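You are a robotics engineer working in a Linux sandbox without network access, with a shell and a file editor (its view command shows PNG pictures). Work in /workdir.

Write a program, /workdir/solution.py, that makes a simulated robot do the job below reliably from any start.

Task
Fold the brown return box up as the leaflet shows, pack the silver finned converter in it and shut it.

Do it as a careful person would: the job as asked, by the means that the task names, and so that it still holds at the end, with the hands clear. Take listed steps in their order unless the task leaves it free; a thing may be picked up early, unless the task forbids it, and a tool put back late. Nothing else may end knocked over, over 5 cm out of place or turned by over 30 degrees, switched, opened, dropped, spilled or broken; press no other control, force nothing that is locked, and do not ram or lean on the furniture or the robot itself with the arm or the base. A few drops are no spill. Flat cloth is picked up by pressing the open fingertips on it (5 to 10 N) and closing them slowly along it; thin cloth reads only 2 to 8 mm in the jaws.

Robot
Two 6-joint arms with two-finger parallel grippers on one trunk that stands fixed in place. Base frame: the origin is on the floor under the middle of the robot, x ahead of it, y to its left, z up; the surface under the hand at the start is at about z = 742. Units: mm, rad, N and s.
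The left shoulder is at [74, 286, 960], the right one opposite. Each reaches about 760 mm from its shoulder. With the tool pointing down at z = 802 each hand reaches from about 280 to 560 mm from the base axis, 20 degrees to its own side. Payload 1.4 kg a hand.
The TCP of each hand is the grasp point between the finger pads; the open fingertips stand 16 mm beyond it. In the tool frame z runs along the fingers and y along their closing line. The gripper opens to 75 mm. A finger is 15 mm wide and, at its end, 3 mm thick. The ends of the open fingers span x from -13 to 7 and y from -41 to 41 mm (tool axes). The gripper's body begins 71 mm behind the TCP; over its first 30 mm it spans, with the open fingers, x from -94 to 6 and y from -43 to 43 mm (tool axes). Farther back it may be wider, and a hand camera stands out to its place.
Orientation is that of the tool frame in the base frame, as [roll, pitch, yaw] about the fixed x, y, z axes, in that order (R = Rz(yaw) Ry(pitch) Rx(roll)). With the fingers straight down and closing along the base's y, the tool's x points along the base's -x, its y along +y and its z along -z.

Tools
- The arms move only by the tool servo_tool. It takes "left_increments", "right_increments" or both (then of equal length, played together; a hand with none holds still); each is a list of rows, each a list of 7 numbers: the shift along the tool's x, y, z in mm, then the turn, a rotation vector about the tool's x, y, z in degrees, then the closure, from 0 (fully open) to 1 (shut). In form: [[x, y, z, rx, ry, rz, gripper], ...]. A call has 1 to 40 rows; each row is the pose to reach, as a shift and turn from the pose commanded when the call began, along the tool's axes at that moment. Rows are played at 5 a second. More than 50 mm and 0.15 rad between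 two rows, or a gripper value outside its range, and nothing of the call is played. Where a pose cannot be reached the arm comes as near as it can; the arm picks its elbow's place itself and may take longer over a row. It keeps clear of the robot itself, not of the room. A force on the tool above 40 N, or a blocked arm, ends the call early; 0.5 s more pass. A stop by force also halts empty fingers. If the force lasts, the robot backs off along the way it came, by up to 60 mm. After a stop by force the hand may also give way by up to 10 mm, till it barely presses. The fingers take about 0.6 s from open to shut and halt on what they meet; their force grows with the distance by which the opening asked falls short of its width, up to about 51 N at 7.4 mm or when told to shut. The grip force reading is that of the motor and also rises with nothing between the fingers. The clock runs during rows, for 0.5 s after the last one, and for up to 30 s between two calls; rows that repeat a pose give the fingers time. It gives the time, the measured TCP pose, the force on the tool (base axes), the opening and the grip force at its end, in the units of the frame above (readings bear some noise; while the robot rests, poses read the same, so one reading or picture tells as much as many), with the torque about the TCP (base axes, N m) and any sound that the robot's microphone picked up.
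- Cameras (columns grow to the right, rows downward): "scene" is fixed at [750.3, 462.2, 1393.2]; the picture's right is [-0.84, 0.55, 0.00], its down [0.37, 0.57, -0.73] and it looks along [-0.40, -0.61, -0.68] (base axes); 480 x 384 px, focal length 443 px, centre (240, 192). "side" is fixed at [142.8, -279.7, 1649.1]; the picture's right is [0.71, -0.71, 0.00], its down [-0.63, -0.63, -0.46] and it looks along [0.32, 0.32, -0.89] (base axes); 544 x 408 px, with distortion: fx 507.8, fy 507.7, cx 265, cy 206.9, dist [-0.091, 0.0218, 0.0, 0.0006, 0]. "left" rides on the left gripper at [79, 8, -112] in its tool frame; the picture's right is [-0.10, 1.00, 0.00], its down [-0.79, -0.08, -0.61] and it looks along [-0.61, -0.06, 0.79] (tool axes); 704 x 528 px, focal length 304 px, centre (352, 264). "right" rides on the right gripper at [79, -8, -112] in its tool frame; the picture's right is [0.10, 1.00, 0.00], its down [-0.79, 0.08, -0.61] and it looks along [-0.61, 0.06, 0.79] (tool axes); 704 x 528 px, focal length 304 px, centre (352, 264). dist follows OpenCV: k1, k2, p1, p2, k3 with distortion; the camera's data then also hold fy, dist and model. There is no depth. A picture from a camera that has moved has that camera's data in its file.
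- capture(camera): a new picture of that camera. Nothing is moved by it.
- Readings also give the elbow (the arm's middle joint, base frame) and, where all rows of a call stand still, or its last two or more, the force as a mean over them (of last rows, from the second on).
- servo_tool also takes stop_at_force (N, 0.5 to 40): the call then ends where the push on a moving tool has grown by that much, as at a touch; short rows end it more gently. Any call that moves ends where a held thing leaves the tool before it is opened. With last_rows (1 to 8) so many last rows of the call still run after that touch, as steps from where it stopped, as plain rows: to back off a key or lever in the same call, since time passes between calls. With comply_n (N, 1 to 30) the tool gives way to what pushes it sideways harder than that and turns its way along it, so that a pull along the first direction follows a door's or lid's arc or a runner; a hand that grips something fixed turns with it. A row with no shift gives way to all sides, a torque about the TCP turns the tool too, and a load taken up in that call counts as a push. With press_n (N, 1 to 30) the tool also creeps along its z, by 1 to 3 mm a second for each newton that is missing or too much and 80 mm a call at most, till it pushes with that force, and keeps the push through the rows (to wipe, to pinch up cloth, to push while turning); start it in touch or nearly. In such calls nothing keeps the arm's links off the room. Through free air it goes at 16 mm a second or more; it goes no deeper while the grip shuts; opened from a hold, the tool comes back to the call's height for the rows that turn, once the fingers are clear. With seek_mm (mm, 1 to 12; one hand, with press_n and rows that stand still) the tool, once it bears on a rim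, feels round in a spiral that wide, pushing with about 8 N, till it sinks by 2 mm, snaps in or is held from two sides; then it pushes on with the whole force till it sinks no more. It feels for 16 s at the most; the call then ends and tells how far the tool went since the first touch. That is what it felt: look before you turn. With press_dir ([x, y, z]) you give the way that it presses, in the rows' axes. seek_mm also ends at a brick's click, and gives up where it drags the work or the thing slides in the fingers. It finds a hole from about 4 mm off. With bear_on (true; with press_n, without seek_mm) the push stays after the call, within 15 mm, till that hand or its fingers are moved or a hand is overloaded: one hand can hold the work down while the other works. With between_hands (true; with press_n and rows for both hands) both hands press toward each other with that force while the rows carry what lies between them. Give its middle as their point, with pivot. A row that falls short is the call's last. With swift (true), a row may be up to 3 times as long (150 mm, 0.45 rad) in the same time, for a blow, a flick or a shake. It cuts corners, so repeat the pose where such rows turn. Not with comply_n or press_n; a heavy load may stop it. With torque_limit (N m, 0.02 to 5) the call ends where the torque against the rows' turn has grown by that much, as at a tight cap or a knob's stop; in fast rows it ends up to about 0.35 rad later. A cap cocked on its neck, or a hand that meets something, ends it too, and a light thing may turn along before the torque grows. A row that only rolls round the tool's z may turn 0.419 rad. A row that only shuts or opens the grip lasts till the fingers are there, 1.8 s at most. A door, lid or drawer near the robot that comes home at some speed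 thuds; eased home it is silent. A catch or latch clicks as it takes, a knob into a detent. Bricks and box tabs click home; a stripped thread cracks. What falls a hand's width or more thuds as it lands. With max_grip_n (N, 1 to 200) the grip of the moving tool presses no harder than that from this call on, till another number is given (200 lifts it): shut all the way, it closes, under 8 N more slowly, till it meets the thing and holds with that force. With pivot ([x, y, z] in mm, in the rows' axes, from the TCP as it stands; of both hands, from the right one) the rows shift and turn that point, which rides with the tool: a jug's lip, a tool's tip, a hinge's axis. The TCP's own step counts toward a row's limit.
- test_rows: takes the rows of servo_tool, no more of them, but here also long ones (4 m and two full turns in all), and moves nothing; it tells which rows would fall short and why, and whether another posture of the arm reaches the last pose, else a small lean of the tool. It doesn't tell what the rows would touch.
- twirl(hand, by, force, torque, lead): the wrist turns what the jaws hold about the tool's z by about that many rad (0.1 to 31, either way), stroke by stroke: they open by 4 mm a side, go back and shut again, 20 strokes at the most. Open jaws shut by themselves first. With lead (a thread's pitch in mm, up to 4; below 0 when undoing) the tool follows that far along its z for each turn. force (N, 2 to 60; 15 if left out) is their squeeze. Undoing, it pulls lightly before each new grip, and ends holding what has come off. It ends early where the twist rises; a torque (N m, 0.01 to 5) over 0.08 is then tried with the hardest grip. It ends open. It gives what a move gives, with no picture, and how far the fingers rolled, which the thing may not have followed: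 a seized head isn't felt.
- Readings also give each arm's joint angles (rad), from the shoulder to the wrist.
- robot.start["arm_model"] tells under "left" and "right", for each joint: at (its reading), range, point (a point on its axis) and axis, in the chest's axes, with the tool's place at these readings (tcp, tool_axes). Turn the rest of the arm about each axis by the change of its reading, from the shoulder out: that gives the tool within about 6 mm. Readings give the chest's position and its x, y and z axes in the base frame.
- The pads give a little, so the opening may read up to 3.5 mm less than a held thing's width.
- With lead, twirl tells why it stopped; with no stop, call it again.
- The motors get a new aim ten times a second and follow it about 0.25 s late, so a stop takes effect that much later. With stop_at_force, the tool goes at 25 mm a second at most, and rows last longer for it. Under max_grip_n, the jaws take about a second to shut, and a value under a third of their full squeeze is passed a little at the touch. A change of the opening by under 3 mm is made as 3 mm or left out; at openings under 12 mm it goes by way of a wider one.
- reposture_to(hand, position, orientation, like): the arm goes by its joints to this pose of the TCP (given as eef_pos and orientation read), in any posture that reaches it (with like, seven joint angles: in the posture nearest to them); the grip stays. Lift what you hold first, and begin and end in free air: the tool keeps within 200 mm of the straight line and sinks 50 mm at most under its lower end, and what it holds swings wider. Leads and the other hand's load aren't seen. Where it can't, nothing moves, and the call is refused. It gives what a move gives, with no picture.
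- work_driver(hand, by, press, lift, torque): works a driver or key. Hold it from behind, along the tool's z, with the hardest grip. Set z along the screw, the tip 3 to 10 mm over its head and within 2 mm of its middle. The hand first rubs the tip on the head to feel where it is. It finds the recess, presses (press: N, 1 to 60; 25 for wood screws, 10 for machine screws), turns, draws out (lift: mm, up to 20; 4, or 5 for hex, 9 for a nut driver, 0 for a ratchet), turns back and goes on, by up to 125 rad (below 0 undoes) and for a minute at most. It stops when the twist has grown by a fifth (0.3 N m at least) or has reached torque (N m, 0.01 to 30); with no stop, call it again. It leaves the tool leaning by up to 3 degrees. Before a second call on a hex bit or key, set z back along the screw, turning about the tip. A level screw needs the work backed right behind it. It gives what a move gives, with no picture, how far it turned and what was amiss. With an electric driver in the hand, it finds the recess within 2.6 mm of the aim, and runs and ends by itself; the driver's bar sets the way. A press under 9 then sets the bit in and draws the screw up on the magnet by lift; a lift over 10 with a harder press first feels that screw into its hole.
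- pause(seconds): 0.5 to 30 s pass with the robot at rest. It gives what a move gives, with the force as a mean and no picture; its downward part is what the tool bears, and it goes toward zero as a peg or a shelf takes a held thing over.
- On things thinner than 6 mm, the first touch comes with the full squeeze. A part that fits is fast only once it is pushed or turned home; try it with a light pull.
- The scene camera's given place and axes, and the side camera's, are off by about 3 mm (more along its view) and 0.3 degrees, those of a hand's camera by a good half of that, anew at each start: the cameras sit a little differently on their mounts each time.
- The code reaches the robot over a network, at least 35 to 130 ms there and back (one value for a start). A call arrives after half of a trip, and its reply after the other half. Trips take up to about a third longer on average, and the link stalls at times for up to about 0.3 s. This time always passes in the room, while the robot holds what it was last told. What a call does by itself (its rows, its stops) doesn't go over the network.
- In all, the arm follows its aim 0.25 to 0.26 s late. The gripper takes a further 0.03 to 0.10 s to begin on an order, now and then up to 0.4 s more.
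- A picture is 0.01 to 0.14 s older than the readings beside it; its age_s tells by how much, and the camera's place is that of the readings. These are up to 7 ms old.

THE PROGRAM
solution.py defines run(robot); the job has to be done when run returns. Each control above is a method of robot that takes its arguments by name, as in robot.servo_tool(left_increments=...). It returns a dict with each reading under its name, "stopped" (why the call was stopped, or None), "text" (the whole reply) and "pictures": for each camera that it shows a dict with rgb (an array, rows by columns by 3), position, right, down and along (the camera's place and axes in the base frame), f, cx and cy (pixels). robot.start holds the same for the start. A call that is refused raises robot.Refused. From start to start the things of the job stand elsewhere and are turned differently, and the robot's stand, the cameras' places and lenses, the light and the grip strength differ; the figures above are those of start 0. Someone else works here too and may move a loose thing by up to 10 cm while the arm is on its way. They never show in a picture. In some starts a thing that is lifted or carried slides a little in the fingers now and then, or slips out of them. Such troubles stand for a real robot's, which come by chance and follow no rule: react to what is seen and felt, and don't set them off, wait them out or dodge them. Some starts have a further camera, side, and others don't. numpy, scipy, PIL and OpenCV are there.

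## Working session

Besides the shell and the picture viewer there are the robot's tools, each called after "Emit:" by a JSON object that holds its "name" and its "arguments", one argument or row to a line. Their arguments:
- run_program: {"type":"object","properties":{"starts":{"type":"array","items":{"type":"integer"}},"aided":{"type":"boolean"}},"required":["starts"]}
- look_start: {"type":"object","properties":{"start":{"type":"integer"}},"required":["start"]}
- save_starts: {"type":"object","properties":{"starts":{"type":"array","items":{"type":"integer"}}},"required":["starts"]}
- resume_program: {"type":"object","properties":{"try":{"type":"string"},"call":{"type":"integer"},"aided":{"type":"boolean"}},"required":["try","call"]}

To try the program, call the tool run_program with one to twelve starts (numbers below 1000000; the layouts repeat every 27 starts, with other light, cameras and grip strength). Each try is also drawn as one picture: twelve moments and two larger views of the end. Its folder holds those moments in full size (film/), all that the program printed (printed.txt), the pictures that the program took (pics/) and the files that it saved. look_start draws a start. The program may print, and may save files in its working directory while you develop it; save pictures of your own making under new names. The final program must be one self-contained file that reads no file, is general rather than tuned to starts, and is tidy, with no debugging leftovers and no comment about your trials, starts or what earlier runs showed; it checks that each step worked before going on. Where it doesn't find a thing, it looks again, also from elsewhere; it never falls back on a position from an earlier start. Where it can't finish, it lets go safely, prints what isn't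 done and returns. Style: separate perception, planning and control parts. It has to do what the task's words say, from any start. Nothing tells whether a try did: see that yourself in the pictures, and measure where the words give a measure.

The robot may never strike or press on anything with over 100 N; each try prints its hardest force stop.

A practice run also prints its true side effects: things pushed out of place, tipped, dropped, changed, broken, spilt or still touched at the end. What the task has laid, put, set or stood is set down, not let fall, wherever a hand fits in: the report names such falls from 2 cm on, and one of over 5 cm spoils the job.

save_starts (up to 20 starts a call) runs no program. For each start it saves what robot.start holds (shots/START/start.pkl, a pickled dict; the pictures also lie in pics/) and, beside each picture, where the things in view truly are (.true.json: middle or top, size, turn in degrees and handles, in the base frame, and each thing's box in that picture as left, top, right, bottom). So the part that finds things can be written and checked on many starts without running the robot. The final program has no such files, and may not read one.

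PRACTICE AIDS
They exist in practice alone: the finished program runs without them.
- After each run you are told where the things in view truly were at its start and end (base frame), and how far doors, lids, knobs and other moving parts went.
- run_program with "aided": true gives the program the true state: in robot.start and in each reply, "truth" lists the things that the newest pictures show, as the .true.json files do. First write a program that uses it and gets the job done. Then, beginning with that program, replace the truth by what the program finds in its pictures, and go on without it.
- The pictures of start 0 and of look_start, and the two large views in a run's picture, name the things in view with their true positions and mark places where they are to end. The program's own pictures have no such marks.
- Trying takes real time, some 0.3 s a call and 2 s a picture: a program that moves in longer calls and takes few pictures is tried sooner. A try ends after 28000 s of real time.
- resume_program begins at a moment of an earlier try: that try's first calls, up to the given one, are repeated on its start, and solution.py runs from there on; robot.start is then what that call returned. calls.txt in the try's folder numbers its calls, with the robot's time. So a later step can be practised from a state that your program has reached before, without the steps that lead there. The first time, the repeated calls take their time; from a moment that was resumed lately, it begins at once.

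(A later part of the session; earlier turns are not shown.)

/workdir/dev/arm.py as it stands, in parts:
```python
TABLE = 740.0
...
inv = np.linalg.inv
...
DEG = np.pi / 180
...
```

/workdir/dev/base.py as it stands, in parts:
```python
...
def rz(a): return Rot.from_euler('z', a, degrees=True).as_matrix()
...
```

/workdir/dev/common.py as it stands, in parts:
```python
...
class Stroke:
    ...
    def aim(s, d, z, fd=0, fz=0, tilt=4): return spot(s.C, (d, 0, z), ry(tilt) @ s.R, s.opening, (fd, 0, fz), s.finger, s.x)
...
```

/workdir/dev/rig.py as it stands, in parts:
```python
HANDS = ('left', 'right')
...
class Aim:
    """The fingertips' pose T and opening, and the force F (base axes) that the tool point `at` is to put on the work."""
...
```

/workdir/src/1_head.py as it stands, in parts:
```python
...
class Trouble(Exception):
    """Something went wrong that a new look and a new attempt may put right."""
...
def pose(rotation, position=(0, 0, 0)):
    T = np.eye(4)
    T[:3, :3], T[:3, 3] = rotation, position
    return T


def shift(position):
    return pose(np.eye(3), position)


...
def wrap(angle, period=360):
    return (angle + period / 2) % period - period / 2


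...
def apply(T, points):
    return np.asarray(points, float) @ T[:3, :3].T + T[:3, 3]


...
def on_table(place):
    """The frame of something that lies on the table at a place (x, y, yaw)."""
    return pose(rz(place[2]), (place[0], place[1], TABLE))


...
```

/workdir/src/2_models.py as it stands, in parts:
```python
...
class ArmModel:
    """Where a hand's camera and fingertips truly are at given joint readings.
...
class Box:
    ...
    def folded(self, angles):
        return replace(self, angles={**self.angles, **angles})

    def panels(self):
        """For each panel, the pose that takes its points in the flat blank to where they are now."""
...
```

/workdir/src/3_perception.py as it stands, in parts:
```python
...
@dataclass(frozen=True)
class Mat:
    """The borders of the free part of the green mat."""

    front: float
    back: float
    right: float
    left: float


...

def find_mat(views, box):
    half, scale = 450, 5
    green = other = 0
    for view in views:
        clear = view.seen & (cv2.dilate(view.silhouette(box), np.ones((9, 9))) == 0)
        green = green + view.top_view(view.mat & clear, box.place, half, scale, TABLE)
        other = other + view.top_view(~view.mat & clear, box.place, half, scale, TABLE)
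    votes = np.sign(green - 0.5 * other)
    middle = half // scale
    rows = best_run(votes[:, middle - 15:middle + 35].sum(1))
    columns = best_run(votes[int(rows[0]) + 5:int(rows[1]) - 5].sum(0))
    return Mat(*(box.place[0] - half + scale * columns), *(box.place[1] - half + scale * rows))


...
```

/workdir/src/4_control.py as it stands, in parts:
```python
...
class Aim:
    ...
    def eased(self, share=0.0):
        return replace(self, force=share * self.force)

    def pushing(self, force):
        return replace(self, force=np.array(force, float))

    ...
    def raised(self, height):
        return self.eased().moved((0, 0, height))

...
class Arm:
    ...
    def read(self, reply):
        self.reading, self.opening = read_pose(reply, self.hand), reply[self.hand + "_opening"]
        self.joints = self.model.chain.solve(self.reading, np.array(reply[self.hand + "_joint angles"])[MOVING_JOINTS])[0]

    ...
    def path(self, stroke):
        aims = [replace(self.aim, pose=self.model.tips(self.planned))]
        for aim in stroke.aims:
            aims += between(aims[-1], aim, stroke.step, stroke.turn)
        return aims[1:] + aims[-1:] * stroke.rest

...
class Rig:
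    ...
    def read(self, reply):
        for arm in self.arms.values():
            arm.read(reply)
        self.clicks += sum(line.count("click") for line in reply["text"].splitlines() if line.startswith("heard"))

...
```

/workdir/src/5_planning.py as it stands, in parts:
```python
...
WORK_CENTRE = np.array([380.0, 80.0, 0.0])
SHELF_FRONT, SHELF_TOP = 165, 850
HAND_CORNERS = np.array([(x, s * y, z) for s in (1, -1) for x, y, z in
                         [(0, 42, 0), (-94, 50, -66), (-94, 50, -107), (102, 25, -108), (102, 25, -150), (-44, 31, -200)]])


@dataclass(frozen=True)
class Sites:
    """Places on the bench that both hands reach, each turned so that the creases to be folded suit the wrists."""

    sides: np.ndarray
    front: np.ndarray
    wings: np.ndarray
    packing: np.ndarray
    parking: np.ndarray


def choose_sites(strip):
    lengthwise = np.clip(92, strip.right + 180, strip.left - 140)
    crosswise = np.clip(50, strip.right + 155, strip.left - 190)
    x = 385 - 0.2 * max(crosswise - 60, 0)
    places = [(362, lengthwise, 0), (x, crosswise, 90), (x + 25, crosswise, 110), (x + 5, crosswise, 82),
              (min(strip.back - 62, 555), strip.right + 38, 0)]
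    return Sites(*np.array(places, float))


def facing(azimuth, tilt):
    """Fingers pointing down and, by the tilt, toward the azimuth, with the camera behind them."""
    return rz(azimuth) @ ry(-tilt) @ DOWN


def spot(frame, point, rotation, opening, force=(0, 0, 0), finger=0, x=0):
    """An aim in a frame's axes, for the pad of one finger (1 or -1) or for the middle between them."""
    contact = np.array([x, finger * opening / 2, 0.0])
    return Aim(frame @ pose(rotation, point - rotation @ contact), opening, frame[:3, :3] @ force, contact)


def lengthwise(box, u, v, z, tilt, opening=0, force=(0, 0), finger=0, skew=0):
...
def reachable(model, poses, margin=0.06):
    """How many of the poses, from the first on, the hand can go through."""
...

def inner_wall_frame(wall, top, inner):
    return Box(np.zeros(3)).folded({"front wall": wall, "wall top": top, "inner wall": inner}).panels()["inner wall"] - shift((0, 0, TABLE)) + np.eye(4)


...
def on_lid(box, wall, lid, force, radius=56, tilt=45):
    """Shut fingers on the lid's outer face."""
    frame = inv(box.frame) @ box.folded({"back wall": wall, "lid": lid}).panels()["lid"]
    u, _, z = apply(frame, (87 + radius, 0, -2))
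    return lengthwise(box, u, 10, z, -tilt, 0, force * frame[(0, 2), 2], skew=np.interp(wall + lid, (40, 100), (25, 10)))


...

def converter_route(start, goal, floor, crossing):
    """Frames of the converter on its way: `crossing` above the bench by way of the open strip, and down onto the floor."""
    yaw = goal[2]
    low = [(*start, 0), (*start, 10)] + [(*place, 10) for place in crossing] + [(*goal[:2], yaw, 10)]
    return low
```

```bash
cd /workdir; cat dev/common.py | head -220; cat dev/vis.py; ls runs | tail -5; ls runs/063*
```

```text
def cs(a): return np.cos(np.radians(a)), np.sin(np.radians(a))
def park(g, s, z=130):
    return spot(g.B, (-10, s * 215, z), tool(-s * 65, 20, 0))
def rise(g, h, dz, opening=None):
    a = g.now[h]
    return Aim(shift([0, 0, dz]) @ a.T, opening)
def angle(g, name, default):
    return g.truth[name]['now'] if name in g.truth and not FAKE else default
def locate(g):
    if FAKE: return
    t = truth_of(g.last)
    pairs = [((0, 0), t['box']['centre'][:2])] if 'box' in t else []
    pairs += [(p, t[k]['pivot'][:2]) for k, p in (('left side', (0, 81.5)), ('right side', (0, -81.5)), ('front wall', (-49, 0)), ('back wall', (49, 0))) if k in t]
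    if len(pairs) < 3: print('not located'); return
    a, b = (np.array([complex(*p[i]) for p in pairs]) for i in (0, 1))
    w = np.angle(((b - b.mean()) * (a - a.mean()).conj()).sum()); c = b.mean() - a.mean() * np.exp(1j * w)
    g.B = box_pose([c.real, c.imag, w])
def hold(g, s, u, v, force, az=82, tilt=36, opening=45, high=70):
    h = HAND[s]; R = tool(-s * az, tilt, 0); at = lambda z, f=0: spot(g.B, (u, v, z), R, opening, (0, 0, -f), x=7)
    g.move(h, [at(high), at(14)], hold=1)
    g.move(h, [at(3), at(3, force / 2), at(3, force)], 5, 1); g.show(h, 'hold', g.B); locate(g)
def ease(g, h):
    a = g.now[h]; return [Aim(a.T, None, a.F / 2, a.at), Aim(a.T, None, a.F * 0, a.at)]
def unhold(g, s):
    h = HAND[s]; g.move(h, ease(g, h) + [rise(g, h, 70), park(g, s)])
class Stroke:
    """Aims for a finger pad that folds a flat panel up about the crease through `at`; `out` is the heading from crease to edge."""
    def __init__(s, g, h, at, out, width, effort, yaw, lean=0, opening=30):
        s.g, s.h, s.r, s.T, s.opening = g, h, width, effort, opening
        s.C = g.B @ pose(rz(out), [*at, 0]); s.R = rx(lean) @ rz(yaw - out) @ DOWN; s.finger = np.sign(s.R[0, 1])
        s.x = 0 if not lean else (7 if s.R[2, 0] < 0 else -5)
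    def aim(s, d, z, fd=0, fz=0, tilt=4): return spot(s.C, (d, 0, z), ry(tilt) @ s.R, s.opening, (fd, 0, fz), s.finger, s.x)
    def prise(s, top=36):
        g, h, r, at = s.g, s.h, s.r, s.aim; N = 4 * s.T
        g.move(h, [at(r + 10, 70), at(r + 9, 14)], hold=1)
        g.move(h, at(r + 7, 1, 0, -3), 5, 1)
        g.move(h, [at(r, 0, -2, -3), at(r - 1, 0, -0.4 * N, -3), at(r - 2, 0, -0.7 * N, -4), at(r - 3, 0, -N, -4)], 3, 1); g.show(h, 'push', g.B)
        def arc(a, N):
            c, n = cs(a); ft = min(a / 14, 1.3) * s.T
            return at((r - 2) * c, r * n, -N * c - ft * n, -N * n + ft * c + 1.5)
        g.move(h, [arc(a, 0.86 * N) for a in range(0, top + 1, 3)], 5, 1); g.show(h, 'lift', g.B)
        g.move(h, [arc(top, 0.4 * N), at(r - 2, r / 2), at(r + 10, r / 2 - 3)], 6)
    def along(s, a, tilt, load=1., depth=8):
        c, n = cs(a); T = s.T * load; N = T / np.tan(np.radians(np.clip(a + tilt, 16, 90)))
        ec, en = cs(max(a, 90 - tilt))
        return s.aim(s.r * c + 1.5 * n - depth * ec, max(1.5 + s.r * n - 1.5 * c - depth * en, 0.5), -N * c - T * n, -N * n + T * c, tilt)
    def sweep(s, top, tilt, start=12, end_tilt=None):
        g, h, r = s.g, s.h, s.r; t = lambda a: tilt if end_tilt is None else np.interp(a, [60, 130], [tilt, end_tilt])
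        g.move(h, [s.aim(r + 9, 3, tilt=tilt), s.aim(r + 4, 1, 0, -2, tilt)], 6, 1); g.show(h, 'seat', g.B)
        g.move(h, [s.along(start, tilt, 0.4)] + [s.along(a, t(a)) for a in (*range(start, 48, 4), *range(48, top, 10), top)], 10, 2); g.show(h, 'top', g.B)
    def leave(s, top, tilt):
        s.g.move(s.h, [s.along(top - 15, tilt, 0), s.along(min(top - 30, 100), tilt, 0), s.aim(10, s.r + 5, tilt=tilt), s.aim(18, 75, tilt=tilt)], 12); s.g.show(s.h, 'off', s.g.B)
def side(g, s):
    k = Stroke(g, HAND[s], (0, s * 81.5), s * 90, 38, 3.5, 0)
    k.prise(); k.sweep(148, 30); k.leave(140, 30)
def feasible(g, h, aim):
    return g.model[h].solve(aim.T, g.qd[h], 0.06)[1] < 0.5
def in_panel(B, name, angles, p, z, x, opening):
    """Fingers astride a panel: tips at its point p, pointing along z (flat blank's axes)."""
    z, x = np.array(z, float), np.array(x, float)
    return Aim(B @ panel_frames(angles)[name] @ pose(np.array([x, np.cross(z, x), z]).T, [*p, THICK / 2]), opening)
def ear(g, s, e, h=None, top=160):
    h = h or HAND[s]; wall = HAND[s] + ' side'; name = HAND[s] + (' front ear' if e < 0 else ' back ear'); th0 = angle(g, wall, 68)
    def at(a, th, opening, up=0, flip=1):
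        return in_panel(g.B, name, {wall: th, name: a}, (e * 79, s * (81.5 + 17 + up)), (0, -s, 0), (-e * flip, 0, 0), opening)
    best = None
    for flip in (1, -1):
        ok = []; q = g.qd[h]
        for a in range(0, top + 1, 5):
            q, err = g.model[h].solve(at(a, 80, 0, 0, flip).T, q, 0.06)
            if err < 0.5: ok.append(a)
        if ok and (best is None or len(ok) > len(best[1])): best = flip, ok
    flip, ok = best; a0, a1 = ok[0] + 5 * (ok[0] > 0), ok[-1]; print('ear', name, flip, a0, a1)
    first = lambda up: Aim(pose(at(a0, 80, 0, 0, flip).T[:3, :3], at(0, th0, 0, up).T[:3, 3]), 36)
    g.move(h, [first(55), first(2)], hold=1); g.show(h, 'down', g.B)
    g.move(h, [at(a0, 78, 14, 0, flip), at(a0, 80, 0, 0, flip)], 8, 2); g.show(h, 'pinch %.1f' % g.last[h + '_opening'], g.B)
    g.move(h, [at(a, 80, 0, 0, flip) for a in range(a0, a1 + 1, 5)], 8, 2); g.show(h, 'turned', g.B)
    g.move(h, [at(a, 80, 0, 0, flip) for a in range(a1, 99, -7)] + [at(95, 76, 20, 0, flip)] * 3 + [at(95, 76, 24, 55, flip)], 12); g.show(h, 'off', g.B)
def slide(g, h, goal, u=0, f=15, az=-60, opening=70):
    at = lambda B, z, f=0, side=(0, 0): spot(B, (u, 0, z), tool(az, 0, 0), opening, B[:3, :3].T @ (*side, -f))
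    g.move(h, [at(g.B, 70), at(g.B, 14)], hold=1); g.move(h, [at(g.B, 3), at(g.B, 3, f / 2), at(g.B, 3, f)], 5, 1); g.show(h, 'press', g.B)
    B = box_pose(goal); d = (at(B, 3).point() - at(g.B, 3).point())[:2]; pull = 0.42 * f * d / max(np.linalg.norm(d), 5)
    g.move(h, [at(g.B, 3, f, pull / 2), at(g.B, 3, f, pull), at(B, 3, f, pull)], 5, 2, turn=0.04); g.show(h, 'drag', B)
    g.move(h, [at(B, 3, f)], 5, 2); g.show(h, 'drag', B)
    g.move(h, [at(B, 3, f / 2), at(B, 3, 0), rise(g, h, 70), park(g, 1 if h == 'left' else -1)]); locate(g)
    if FAKE: g.B = B
def drag(g):
    g.go(left=park(g, 1), right=park(g, -1)); g.snap('scene'); g.snap('side')
    slide(g, 'left', [362, 92, 0])
def left_side(g):
    hold(g, -1, 0, -42, 22); side(g, 1); g.move('left', park(g, 1)); unhold(g, -1)
def right_side(g):
    hold(g, 1, 0, 42, 22); side(g, -1)
def ears(g):
    g.move('right', park(g, -1)); unhold(g, 1)
    for s in (-1, 1):
        hold(g, -s, 150, -s * 72, 15, az=70, tilt=40, opening=40); ear(g, s, -1); ear(g, s, 1); g.move(HAND[s], park(g, s)); unhold(g, -s)
def reach(g, h, aims, margin=0.06):
    """How many of the aims, from the first on, the hand can reach."""
    q = g.qd[h]
    for k, a in enumerate(aims):
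        q, err = g.model[h].solve(a.T, q, margin)
        if err > 0.5: return k
    return len(aims)
def carry(g, goals):
    """Slide the box through these poses, holding a side wall."""
    Bs = [g.B] + [box_pose([x, y, np.radians(w)]) for x, y, w in goals]
    while len(Bs) > 1:
        def at(s, flip, B, th, opening=0, up=0):
            return in_panel(B, HAND[s] + ' side', {HAND[s] + ' side': th}, (0, s * (81.5 + 18 + up)), (0, -s, 0), (-flip, 0, 0), opening)
        n, h, s, flip = max((reach(g, h, [at(s, flip, Bs[0], 78, 0, 55)] + [at(s, flip, B, 78) for B in Bs]) - 1, h, s, flip) for h in HANDS for s in (1, -1) for flip in (1, -1))
        print('carry', n, h, s, flip); assert n > 1
        th0 = angle(g, HAND[s] + ' side', 66); a = lambda *k: at(s, flip, *k)
        first = lambda up: Aim(pose(a(g.B, 78).T[:3, :3], a(g.B, th0 + 3, 0, up).T[:3, 3]), 36)
        g.move(h, [first(55), first(2)], hold=1)
        g.move(h, [a(g.B, 76, 14), a(g.B, 78)], 8, 2); g.show(h, 'pinch', g.B)
        g.move(h, [a(B, 78, 0, 2) for B in Bs[:n]], 10, 2, turn=0.08); Bs = Bs[n - 1:]; g.B = Bs[0]; g.show(h, 'there', g.B)
        g.move(h, [a(g.B, 75, 20)] * 3 + [a(g.B, 75, 24, 55)], 12); g.show(h, 'off', g.B)
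        g.move(h, park(g, 1 if h == 'left' else -1))
def turn(g):
    carry(g, [(364 + w / 4, 85 - w / 6, w) for w in range(10, 91, 10)]); g.snap('scene'); g.snap('side'); g.pause(0.5); locate(g)
def park(g, s, z=130):
    return spot(shift([350, 85, 740]), (0, s * 215, z), tool(-s * 65, 20, 0))
def press(g, h, u, v, force, az, tilt=36, opening=45, high=70, side=(0, 0)):
    R = tool(az, tilt, 0); at = lambda z, f=0: spot(g.B, (u, v, z), R, opening, (0, 0, -f), x=7)
    g.move(h, [at(high), at(14)], hold=1)
    g.move(h, [at(3), at(3, force / 2), at(3, force)], 5, 1); g.show(h, 'hold', g.B); locate(g)
def chain(w, b):
    iw = min(12, b / 2) + max(0, b - 147)
    return panel_frames({'front wall': w, 'wall top': b - iw, 'inner wall': iw})
def pad(g, u, z, tilt, opening, fu=0, fz=0, v=8, finger=-1):
    """The outer (or inner) finger's tip at u, z; the jaws close along u."""
    R = ry(-tilt) @ rz(-90) @ DOWN
    return spot(g.B, (u, v, z), R, opening, (fu, 0, fz), finger * np.sign(R[0, 1]))
def postures(g, h, aim, margin=0.06):
    out = []
    for q6 in (0, -1.6, 1.6):
        q, e = g.model[h].solve(aim.T, np.array([0, 0.9, 1.0, 1.0, 1.57, q6]), margin)
        if e < 0.5: return q
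def reach2(g, h, aims, margin=0.06):
    q = postures(g, h, aims[0], margin)
    if q is None: return 0
    for k, a in enumerate(aims):
        q, err = g.model[h].solve(a.T, q, margin)
        if err > 0.5: return k
    return len(aims)
def hop(g, h, aim, lift=40):
    m = g.model[h]; a, b = g.qd[h], postures(g, h, aim); n = int(np.abs(b - a).max() / 0.1) + 3; o = g.now[h].opening
    g.play({h: [Aim(shift([0, 0, lift * np.sin(np.pi * t) ** 0.5]) @ m.tip(a + (b - a) * t), o + ((aim.opening or 0) - o) * t) for t in np.linspace(0, 0.9999, n)[1:]]})
def classes(v):
    im=np.uint8(np.clip(v.rgb[...,::-1],0,255)); c=im//3
    c[v.bare]=(120,120,120); c[v.mat]=(60,160,60); c[v.card]=(0,110,230); c[~v.seen]=(70,0,0)
    return im,c
def draw(v,box,im=None,k=1,color=(255,80,0)):
    im=np.uint8(np.clip(v.rgb[...,::-1],0,255)).copy() if im is None else im
    if k!=1 and im.shape[0]==v.height: im=cv2.resize(im,None,fx=k,fy=k,interpolation=cv2.INTER_CUBIC)
    for name,F in box.panels().items():
        C=apply(inv(v.camera)@F,at_height(OUTLINES[name],1.5))
        if C[:,2].min()>10: cv2.polylines(im,[np.int32(np.round(((v.pixels(C)+.5)*k-.5)*8))],True,color,1,cv2.LINE_AA,3)
    return im
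def montage(ims,cols,path='/workdir/v/m1.png',scale=1):
    ims=[cv2.resize(i,None,fx=scale,fy=scale,interpolation=cv2.INTER_AREA) if scale!=1 else i for i in ims]
    while len(ims)%cols: ims.append(ims[0]*0)
    cv2.imwrite(path,np.vstack([np.hstack(ims[i:i+cols]) for i in range(0,len(ims),cols)]))
059_start1
060_start1
061_start1
062_start1
063_start1
calls.txt
film
film.png
log.pkl
pics
printed.txt
solution.py
state_shut.pkl
```

```bash
cd /workdir; sed -n 1,12p runs/061_start1/calls.txt; tail -3 runs/061_start1/calls.txt; cat dev/main.py; grep -n "def truth_of" -A14 dev/*.py | head -40; python3 - <<'E'
import json,pickle
s=pickle.load(open('/workdir/shots/1/start.pkl','rb'))
print(s.keys())
import glob
f=sorted(glob.glob('/workdir/shots/1/pics/*.true.json'))[0]
t=json.load(open(f)); print(type(t)); 
for e in (t if isinstance(t,list) else t['things'])[:6]: print(e)
E
```

```text
1 3.0 s servo_tool
2 3.0 s capture
3 3.1 s capture
4 6.4 s servo_tool
5 8.2 s servo_tool
6 10.7 s servo_tool
7 12.1 s servo_tool
8 15.2 s servo_tool
9 17.8 s servo_tool
10 20.0 s servo_tool
11 22.9 s servo_tool
12 24.3 s servo_tool
239 572.7 s capture
240 572.8 s capture
241 578.3 s pause
FAKE = False
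def run(robot):
    stages = list(STAGES)
    if FROM:
        S = pickle.load(open('/workdir/runs/%s/state_%s.pkl' % FROM, 'rb'))
        g = Rig(robot, S['start']); g.calls = S['calls']; g.truth = S['truth']
        for h in HANDS: g.model[h].x, g.model[h].tip_in_camera = S['model'][h]
        g.cmd, g.qc, g.qd = S['cmd'], S['qc'], S['qd']; g.now = {h: Aim(**a) for h, a in S['now'].items()}
        g.B = S['B']; stages = stages[[f.__name__ for f in stages].index(FROM[1]) + 1:]
    else:
        g = Rig(robot); c = CAL[START]; g.B = box_pose(c['box'])
        for h in HANDS: g.model[h].x, g.model[h].tip_in_camera = map(np.array, c[h])
    try:
        for f in stages:
            f(g); print('==', f.__name__, 'call', g.calls, 't=%.0f' % g.last['time_s'])
            pickle.dump(dict(start=g.start, calls=g.calls, truth=g.truth, B=g.B, model={h: (m.x, m.tip_in_camera) for h, m in g.model.items()}, **g.state()), open('state_%s.pkl' % f.__name__, 'wb'))
    finally:
        g.save()
dev/base.py:80:def truth_of(r):
dev/base.py-81-    return {t['name'].replace('brown return box', '').strip() or 'box': t for t in r['truth']}
dict_keys(['stopped', 'text', 'time_s', 'left_eef_pos', 'left_orientation', 'left_force', 'left_ft_torque', 'left_opening', 'left_gripper_force', 'left_joint angles', 'left_elbow', 'right_eef_pos', 'right_orientation', 'right_force', 'right_ft_torque', 'right_opening', 'right_gripper_force', 'right_joint angles', 'right_elbow', 'chest position', 'chest axes', 'pictures', 'arm_model'])
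<class 'dict'>
{'name': 'brown return box', 'centre': [386.0, 92.0, 741.0], 'size': [163.0, 98.0, 3.0], 'yaw': -77.0, 'tilt': 0, 'foot_top_z': [740.0, 743.0], 'box': [211, 76, 391, 213]}
{'name': 'silver finned converter', 'centre': [328.0, -132.0, 752.0], 'size': [102.0, 50.0, 24.0], 'yaw': 17.0, 'tilt': 0, 'foot_top_z': [740.0, 764.0], 'box': [0, 42, 124, 168]}
{'name': 'brown return box inside', 'top': [387.0, 93.0, 743.0], 'size': [136.0, 61.0], 'yaw': -77.0}
{'name': 'brown return box left side', 'centre': [364.0, 191.0, 741.0], 'moves': 'turns', 'axis': [0.98, 0.22, 0.0], 'pivot': [368.0, 172.0, 741.0], 'now': 0.0, 'shut_open': [90.0, 0.0], 'box': [367, 65, 425, 174]}
{'name': 'brown return box left front ear', 'centre': [296.0, 175.0, 741.0], 'handles': [[281.0, 164.0, 741.0]], 'moves': 'turns', 'axis': [-0.22, 0.98, 0.0], 'pivot': [319.0, 181.0, 741.0], 'now': -0.0, 'shut_open': [90.0, 0.0], 'box': [355, 1, 406, 80]}
{'name': 'brown return box right front ear', 'centre': [340.0, -21.0, 741.0], 'handles': [[322.0, -20.0, 741.0]], 'moves': 'turns', 'axis': [-0.22, 0.98, 0.0], 'pivot': [363.0, -16.0, 741.0], 'now': -0.0, 'shut_open': [90.0, 0.0], 'box': [159, 82, 210, 144]}
```

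```bash
cd /workdir; cat > dev/load.py <<'E'
import glob,json,pickle,os,numpy as np
def load(parts='123456'):
    G={}
    exec(compile(''.join(open(f).read() for f in sorted(glob.glob('/workdir/src/[0-9]_*.py')) if os.path.basename(f)[0] in parts),'solution','exec'),G)
    return G
def start(n): return pickle.load(open(f'/workdir/shots/{n}/start.pkl','rb'))
def truth(n):
    T={}
    for f in sorted(glob.glob(f'/workdir/shots/{n}/pics/*.true.json')):
        t=json.load(open(f))
        for e in (t if isinstance(t,list) else t['things']): T[e['name']]=e
    return T
STANDS=json.load(open('/workdir/dev/stands.json'))
POSES=json.load(open('/workdir/dev/trueposes.json'))
E
python3 - <<'E'
import sys; sys.path.insert(0,'/workdir/dev')
from load import *
print(type(STANDS), type(POSES))
for n in range(27):
    T=truth(n); c=T.get('silver finned converter'); st=STANDS[str(n)] if isinstance(STANDS,dict) else STANDS[n]; p=POSES[str(n)] if isinstance(POSES,dict) else POSES[n]
    print(n,st,'box',np.round([p[0],p[1],np.degrees(p[2])]),'conv',c and (c['centre'][:2],c['yaw'],'X,Y',c['centre'][0]-st[0],c['centre'][1]-st[1], 'rR %.0f rL %.0f'%(np.hypot(c['centre'][0]-60,c['centre'][1]+300),np.hypot(c['centre'][0]-60,c['centre'][1]-300))))
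print(list(truth(1)))
E
```

```text
<class 'dict'> <class 'list'>
0 [200, -250] box [394. -33.  -3.] conv ([377.0, -201.0], -158.0, 'X,Y', 177.0, 49.0, 'rR 332 rL 593')
1 [200, -200] box [386.  92.  13.] conv ([328.0, -132.0], 17.0, 'X,Y', 128.0, 68.0, 'rR 316 rL 508')
2 [250, -150] box [390. 116.  14.] conv ([457.0, -97.0], 22.0, 'X,Y', 207.0, 53.0, 'rR 446 rL 561')
3 [200, -150] box [421.  76. -10.] conv ([432.0, -94.0], -166.0, 'X,Y', 232.0, 56.0, 'rR 425 rL 542')
4 [150, -100] box [384. 168.  23.] conv ([461.0, -16.0], 141.0, 'X,Y', 311.0, 84.0, 'rR 491 rL 511')
5 [250, -150] box [381.  97.  10.] conv ([534.0, -86.0], -122.0, 'X,Y', 284.0, 64.0, 'rR 520 rL 611')
6 [300, -100] box [496. 118. -31.] conv ([385.0, -67.0], 74.0, 'X,Y', 85.0, 33.0, 'rR 400 rL 490')
7 [200, -200] box [313.  53.   7.] conv ([287.0, -128.0], 45.0, 'X,Y', 87.0, 72.0, 'rR 285 rL 484')
8 [150, -150] box [362. 137.  10.] conv ([468.0, -89.0], -176.0, 'X,Y', 318.0, 61.0, 'rR 459 rL 564')
9 [250, -150] box [384.  87.  -2.] conv ([593.0, -94.0], -14.0, 'X,Y', 343.0, 56.0, 'rR 571 rL 663')
10 [150, -150] box [323.  94.  -9.] conv ([451.0, -68.0], -3.0, 'X,Y', 301.0, 82.0, 'rR 455 rL 537')
11 [200, -200] box [426.  80.  -2.] conv ([500.0, -125.0], 75.0, 'X,Y', 300.0, 75.0, 'rR 474 rL 612')
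12 [150, -100] box [310. 163.  26.] conv ([240.0, -25.0], 63.0, 'X,Y', 90.0, 75.0, 'rR 329 rL 372')
13 [150, -150] box [301. 135. -14.] conv ([372.0, -82.0], 122.0, 'X,Y', 222.0, 68.0, 'rR 381 rL 493')
14 [150, -100] box [395. 137.  28.] conv ([234.0, -39.0], -4.0, 'X,Y', 84.0, 61.0, 'rR 314 rL 381')
15 [250, -150] box [405. 109.  -7.] conv ([401.0, -100.0], 20.0, 'X,Y', 151.0, 50.0, 'rR 395 rL 526')
16 [200, -150] box [394.  75.  25.] conv ([452.0, -90.0], -139.0, 'X,Y', 252.0, 60.0, 'rR 445 rL 553')
17 [150, -100] box [380. 137.  29.] conv ([357.0, -46.0], 24.0, 'X,Y', 207.0, 54.0, 'rR 391 rL 456')
18 [250, -150] box [364.  99. -19.] conv ([499.0, -83.0], 5.0, 'X,Y', 249.0, 67.0, 'rR 490 rL 583')
19 [150, -150] box [327. 123.   6.] conv ([343.0, -81.0], -8.0, 'X,Y', 193.0, 69.0, 'rR 358 rL 475')
20 [150, -150] box [334. 124. -38.] conv ([241.0, -81.0], 21.0, 'X,Y', 91.0, 69.0, 'rR 284 rL 422')
21 [150, -100] box [267. 137.  -3.] conv ([333.0, -30.0], 165.0, 'X,Y', 183.0, 70.0, 'rR 384 rL 428')
22 [150, -100] box [327. 199.  -4.] conv ([462.0, -30.0], -116.0, 'X,Y', 312.0, 70.0, 'rR 484 rL 520')
23 [200, -100] box [329. 137.   3.] conv ([463.0, -36.0], 143.0, 'X,Y', 263.0, 64.0, 'rR 482 rL 525')
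24 [200, -100] box [335. 163.  30.] conv ([403.0, -53.0], -163.0, 'X,Y', 203.0, 47.0, 'rR 423 rL 492')
25 [250, -200] box [390.  11. -12.] conv ([369.0, -142.0], -13.0, 'X,Y', 119.0, 58.0, 'rR 347 rL 539')
26 [150, -50] box [396. 202. -31.] conv ([383.0, 12.0], -143.0, 'X,Y', 233.0, 62.0, 'rR 449 rL 433')
['brown return box', 'silver finned converter', 'brown return box inside', 'brown return box left side', 'brown return box left front ear', 'brown return box right front ear', 'brown return box left back ear', 'brown return box front wall', 'brown return box wall top', 'brown return box back wall', 'brown return box inner wall', 'brown return box right side', 'brown return box left lid wing', 'brown return box lid', 'burnt fan', 'tray']
```

```bash
cd /workdir; python3 - <<'E'
import re
p='/workdir/src/5_planning.py'; s=open(p).read()
i=s.index('def converter_route')
s=s[:i]+'''@dataclass(frozen=True)
class Carry:
    """The hand that carries the converter, and its aims: on the converter where it lies, on the way, and at the goal."""

    hand: str
    take: Aim
    way: list
    put: Aim


def plan_carry(models, start, turning_point, goal, floor=0.0, height=15.0):
    """The most upright grip that takes the converter low over the bench to a point with room to turn it,
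    from there at `height` to the goal, and down onto the floor."""
    least = wrap(goal[2] - start[2], 180)
    for tilt in (0, 10, 20, 28, -10, -20):
        for hand in HANDS[::-1]:
            for flip in (0, 180):
                grip = rz(flip) @ (9 * np.tan(tilt * DEG), 0, 3 + abs(tilt) / 14)
                for turn in (least, least - np.copysign(180, least)):
                    def held(position, share, z):
                        frame = shift((0, 0, z)) @ on_table((*position[:2], start[2] + share * turn))
                        return Aim(frame @ pose(facing(flip, tilt), grip), 0, np.array([0, 0, CONVERTER_WEIGHT]))

                    take, put = held(start, 0, 0).eased(), held(goal, 1, floor).pushing((0, 0, -3))
                    way = [held(start, 0, 15), *(held(turning_point, share, 15) for share in np.linspace(0, 1, 7)),
                           held(turning_point, 1, height), held(goal, 1, height)]
                    poses = [aim.pose for aim in (take.raised(67), take, *way, put, put.raised(70))]
                    if reachable(models[hand], poses, 0.08) == len(poses) and all(map(clear_of_shelf, poses)):
                        return Carry(hand, take, way, put)
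    raise Trouble("the converter is out of reach")
'''
s=s.replace('''SHELF_FRONT, SHELF_TOP = 165, 850
''','''SHELF_FRONT, SHELF_TOP = 165, 850
CONVERTER_WEIGHT = 2.5
''')
s=s.replace('''    lengthwise = np.clip(92, strip.right + 180, strip.left - 140)
    crosswise = np.clip(50, strip.right + 155, strip.left - 190)
    x = 385 - 0.2 * max(crosswise - 60, 0)
    places = [(362, lengthwise, 0), (x, crosswise, 90), (x + 25, crosswise, 110), (x + 5, crosswise, 82),
''','''    y_lengthwise = np.clip(92, strip.right + 180, strip.left - 140)
    y = np.clip(50, strip.right + 155, strip.left - 190)
    x = 385 - 0.2 * max(y - 60, 0)
    places = [(362, y_lengthwise, 0), (x, y, 90), (x + 25, y, 110), (x + 5, y, 82),
''')
s=s.replace('''def inner_wall_frame(wall, top, inner):
    return Box(np.zeros(3)).folded({"front wall": wall, "wall top": top, "inner wall": inner}).panels()["inner wall"] - shift((0, 0, TABLE)) + np.eye(4)
''','''def panel_in_box(name, angles):
    """The pose of a panel in the box's own frame."""
    box = Box(np.zeros(3)).folded(angles)
    return inv(box.frame) @ box.panels()[name]


def inner_wall_frame(wall, top, inner):
    return panel_in_box("inner wall", {"front wall": wall, "wall top": top, "inner wall": inner})
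''')
s=s.replace('''    frame = inv(box.frame) @ box.folded({"back wall": wall, "lid": lid}).panels()["lid"]
''','''    frame = panel_in_box("lid", {"back wall": wall, "lid": lid})
''')
open(p,'w').write(s)
p='/workdir/src/3_perception.py'; s=open(p).read()
s=s.replace('''class Mat:
    """The borders of the free part of the green mat."""''','''class Strip:
    """The borders of the free, green strip of the bench."""''').replace('def find_mat(','def find_strip(').replace('return Mat(','return Strip(')
open(p,'w').write(s)
E
cat > /tmp/t2.py <<'E'
import sys; sys.path.insert(0,'/workdir/dev')
from load import *
import time
G=load('12345'); globals().update(G)
for n in range(27):
    S=start(n); M={h:ArmModel(S,h) for h in HANDS}; c=truth(n)['silver finned converter']; e,yR=STANDS[str(n)]
    sites=choose_sites(Strip(e,e+450,yR,yR+435)); p=np.array([*c['centre'][:2],wrap(c['yaw'],180)])
    out=[]
    t=time.time()
    for a,via,b,f,h in ((p,(min((p[0]+sites.parking[0])/2,470),yR+85),sites.parking,0,15),(sites.parking,apply(on_table(sites.packing),(-115,0,0)),sites.packing+(0,0,90),3,48)):
        try:
            k=plan_carry(M,a,via,b,f,h); z=k.take.pose[:3,2]; out.append('%s tilt %.0f az %.0f'%(k.hand,np.degrees(np.arccos(-z[2])),np.degrees(np.arctan2(*-k.take.pose[1::-1,0]))))
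        except Trouble as x: out.append('XXXX')
    print(n,(e,yR),p,out,'%.1f'%(time.time()-t))
E
python3 /tmp/t2.py
```

```text
0 (200, -250) [ 377. -201.   22.] ['right tilt 10 az 22', 'right tilt 10 az -0'] 0.5
1 (200, -200) [ 328. -132.   17.] ['right tilt 10 az 17', 'right tilt 10 az -0'] 0.5
2 (250, -150) [457. -97.  22.] ['right tilt 20 az 22', 'right tilt 20 az -0'] 1.1
3 (200, -150) [432. -94.  14.] ['right tilt 20 az 14', 'right tilt 20 az -0'] 1.1
4 (150, -100) [461. -16. -39.] ['right tilt 20 az -39', 'right tilt 20 az -0'] 1.0
5 (250, -150) [534. -86.  58.] ['right tilt 20 az 58', 'right tilt 20 az -0'] 1.3
6 (300, -100) [385. -67.  74.] ['right tilt 20 az 74', 'right tilt 20 az -0'] 1.4
7 (200, -200) [ 287. -128.   45.] ['right tilt 10 az 45', 'right tilt 10 az -0'] 0.4
8 (150, -150) [468. -89.   4.] ['right tilt 10 az 4', 'right tilt 10 az -0'] 0.5
9 (250, -150) [593. -94. -14.] ['right tilt 28 az -14', 'right tilt 20 az -0'] 1.1
10 (150, -150) [451. -68.  -3.] ['right tilt 10 az -3', 'right tilt 10 az -0'] 0.4
11 (200, -200) [ 500. -125.   75.] ['right tilt 10 az 75', 'right tilt 10 az -0'] 0.4
12 (150, -100) [240. -25.  63.] ['XXXX', 'right tilt 20 az -0'] 1.9
13 (150, -150) [372. -82. -58.] ['right tilt 10 az -58', 'right tilt 10 az -0'] 0.4
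14 (150, -100) [234. -39.  -4.] ['XXXX', 'right tilt 20 az -0'] 1.3
15 (250, -150) [ 401. -100.   20.] ['right tilt 20 az 20', 'right tilt 20 az -0'] 0.8
16 (200, -150) [452. -90.  41.] ['right tilt 20 az 41', 'right tilt 20 az -0'] 0.8
17 (150, -100) [357. -46.  24.] ['right tilt 20 az 24', 'right tilt 20 az -0'] 0.7
18 (250, -150) [499. -83.   5.] ['right tilt 20 az 5', 'right tilt 20 az -0'] 0.9
19 (150, -150) [343. -81.  -8.] ['right tilt 10 az -8', 'right tilt 10 az -0'] 0.5
20 (150, -150) [241. -81.  21.] ['XXXX', 'right tilt 10 az -0'] 1.3
21 (150, -100) [333. -30. -15.] ['right tilt 20 az -15', 'right tilt 20 az -0'] 1.1
22 (150, -100) [462. -30.  64.] ['right tilt 20 az 64', 'right tilt 20 az -0'] 1.1
23 (200, -100) [463. -36. -37.] ['right tilt 20 az -37', 'right tilt 20 az -0'] 1.1
24 (200, -100) [403. -53.  17.] ['right tilt 20 az 17', 'right tilt 20 az -0'] 1.0
25 (250, -200) [ 369. -142.  -13.] ['right tilt 10 az -13', 'right tilt 10 az -0'] 0.6
26 (150, -50) [383.  12.  37.] ['right tilt 20 az 37', 'right tilt 20 az -0'] 1.0
```

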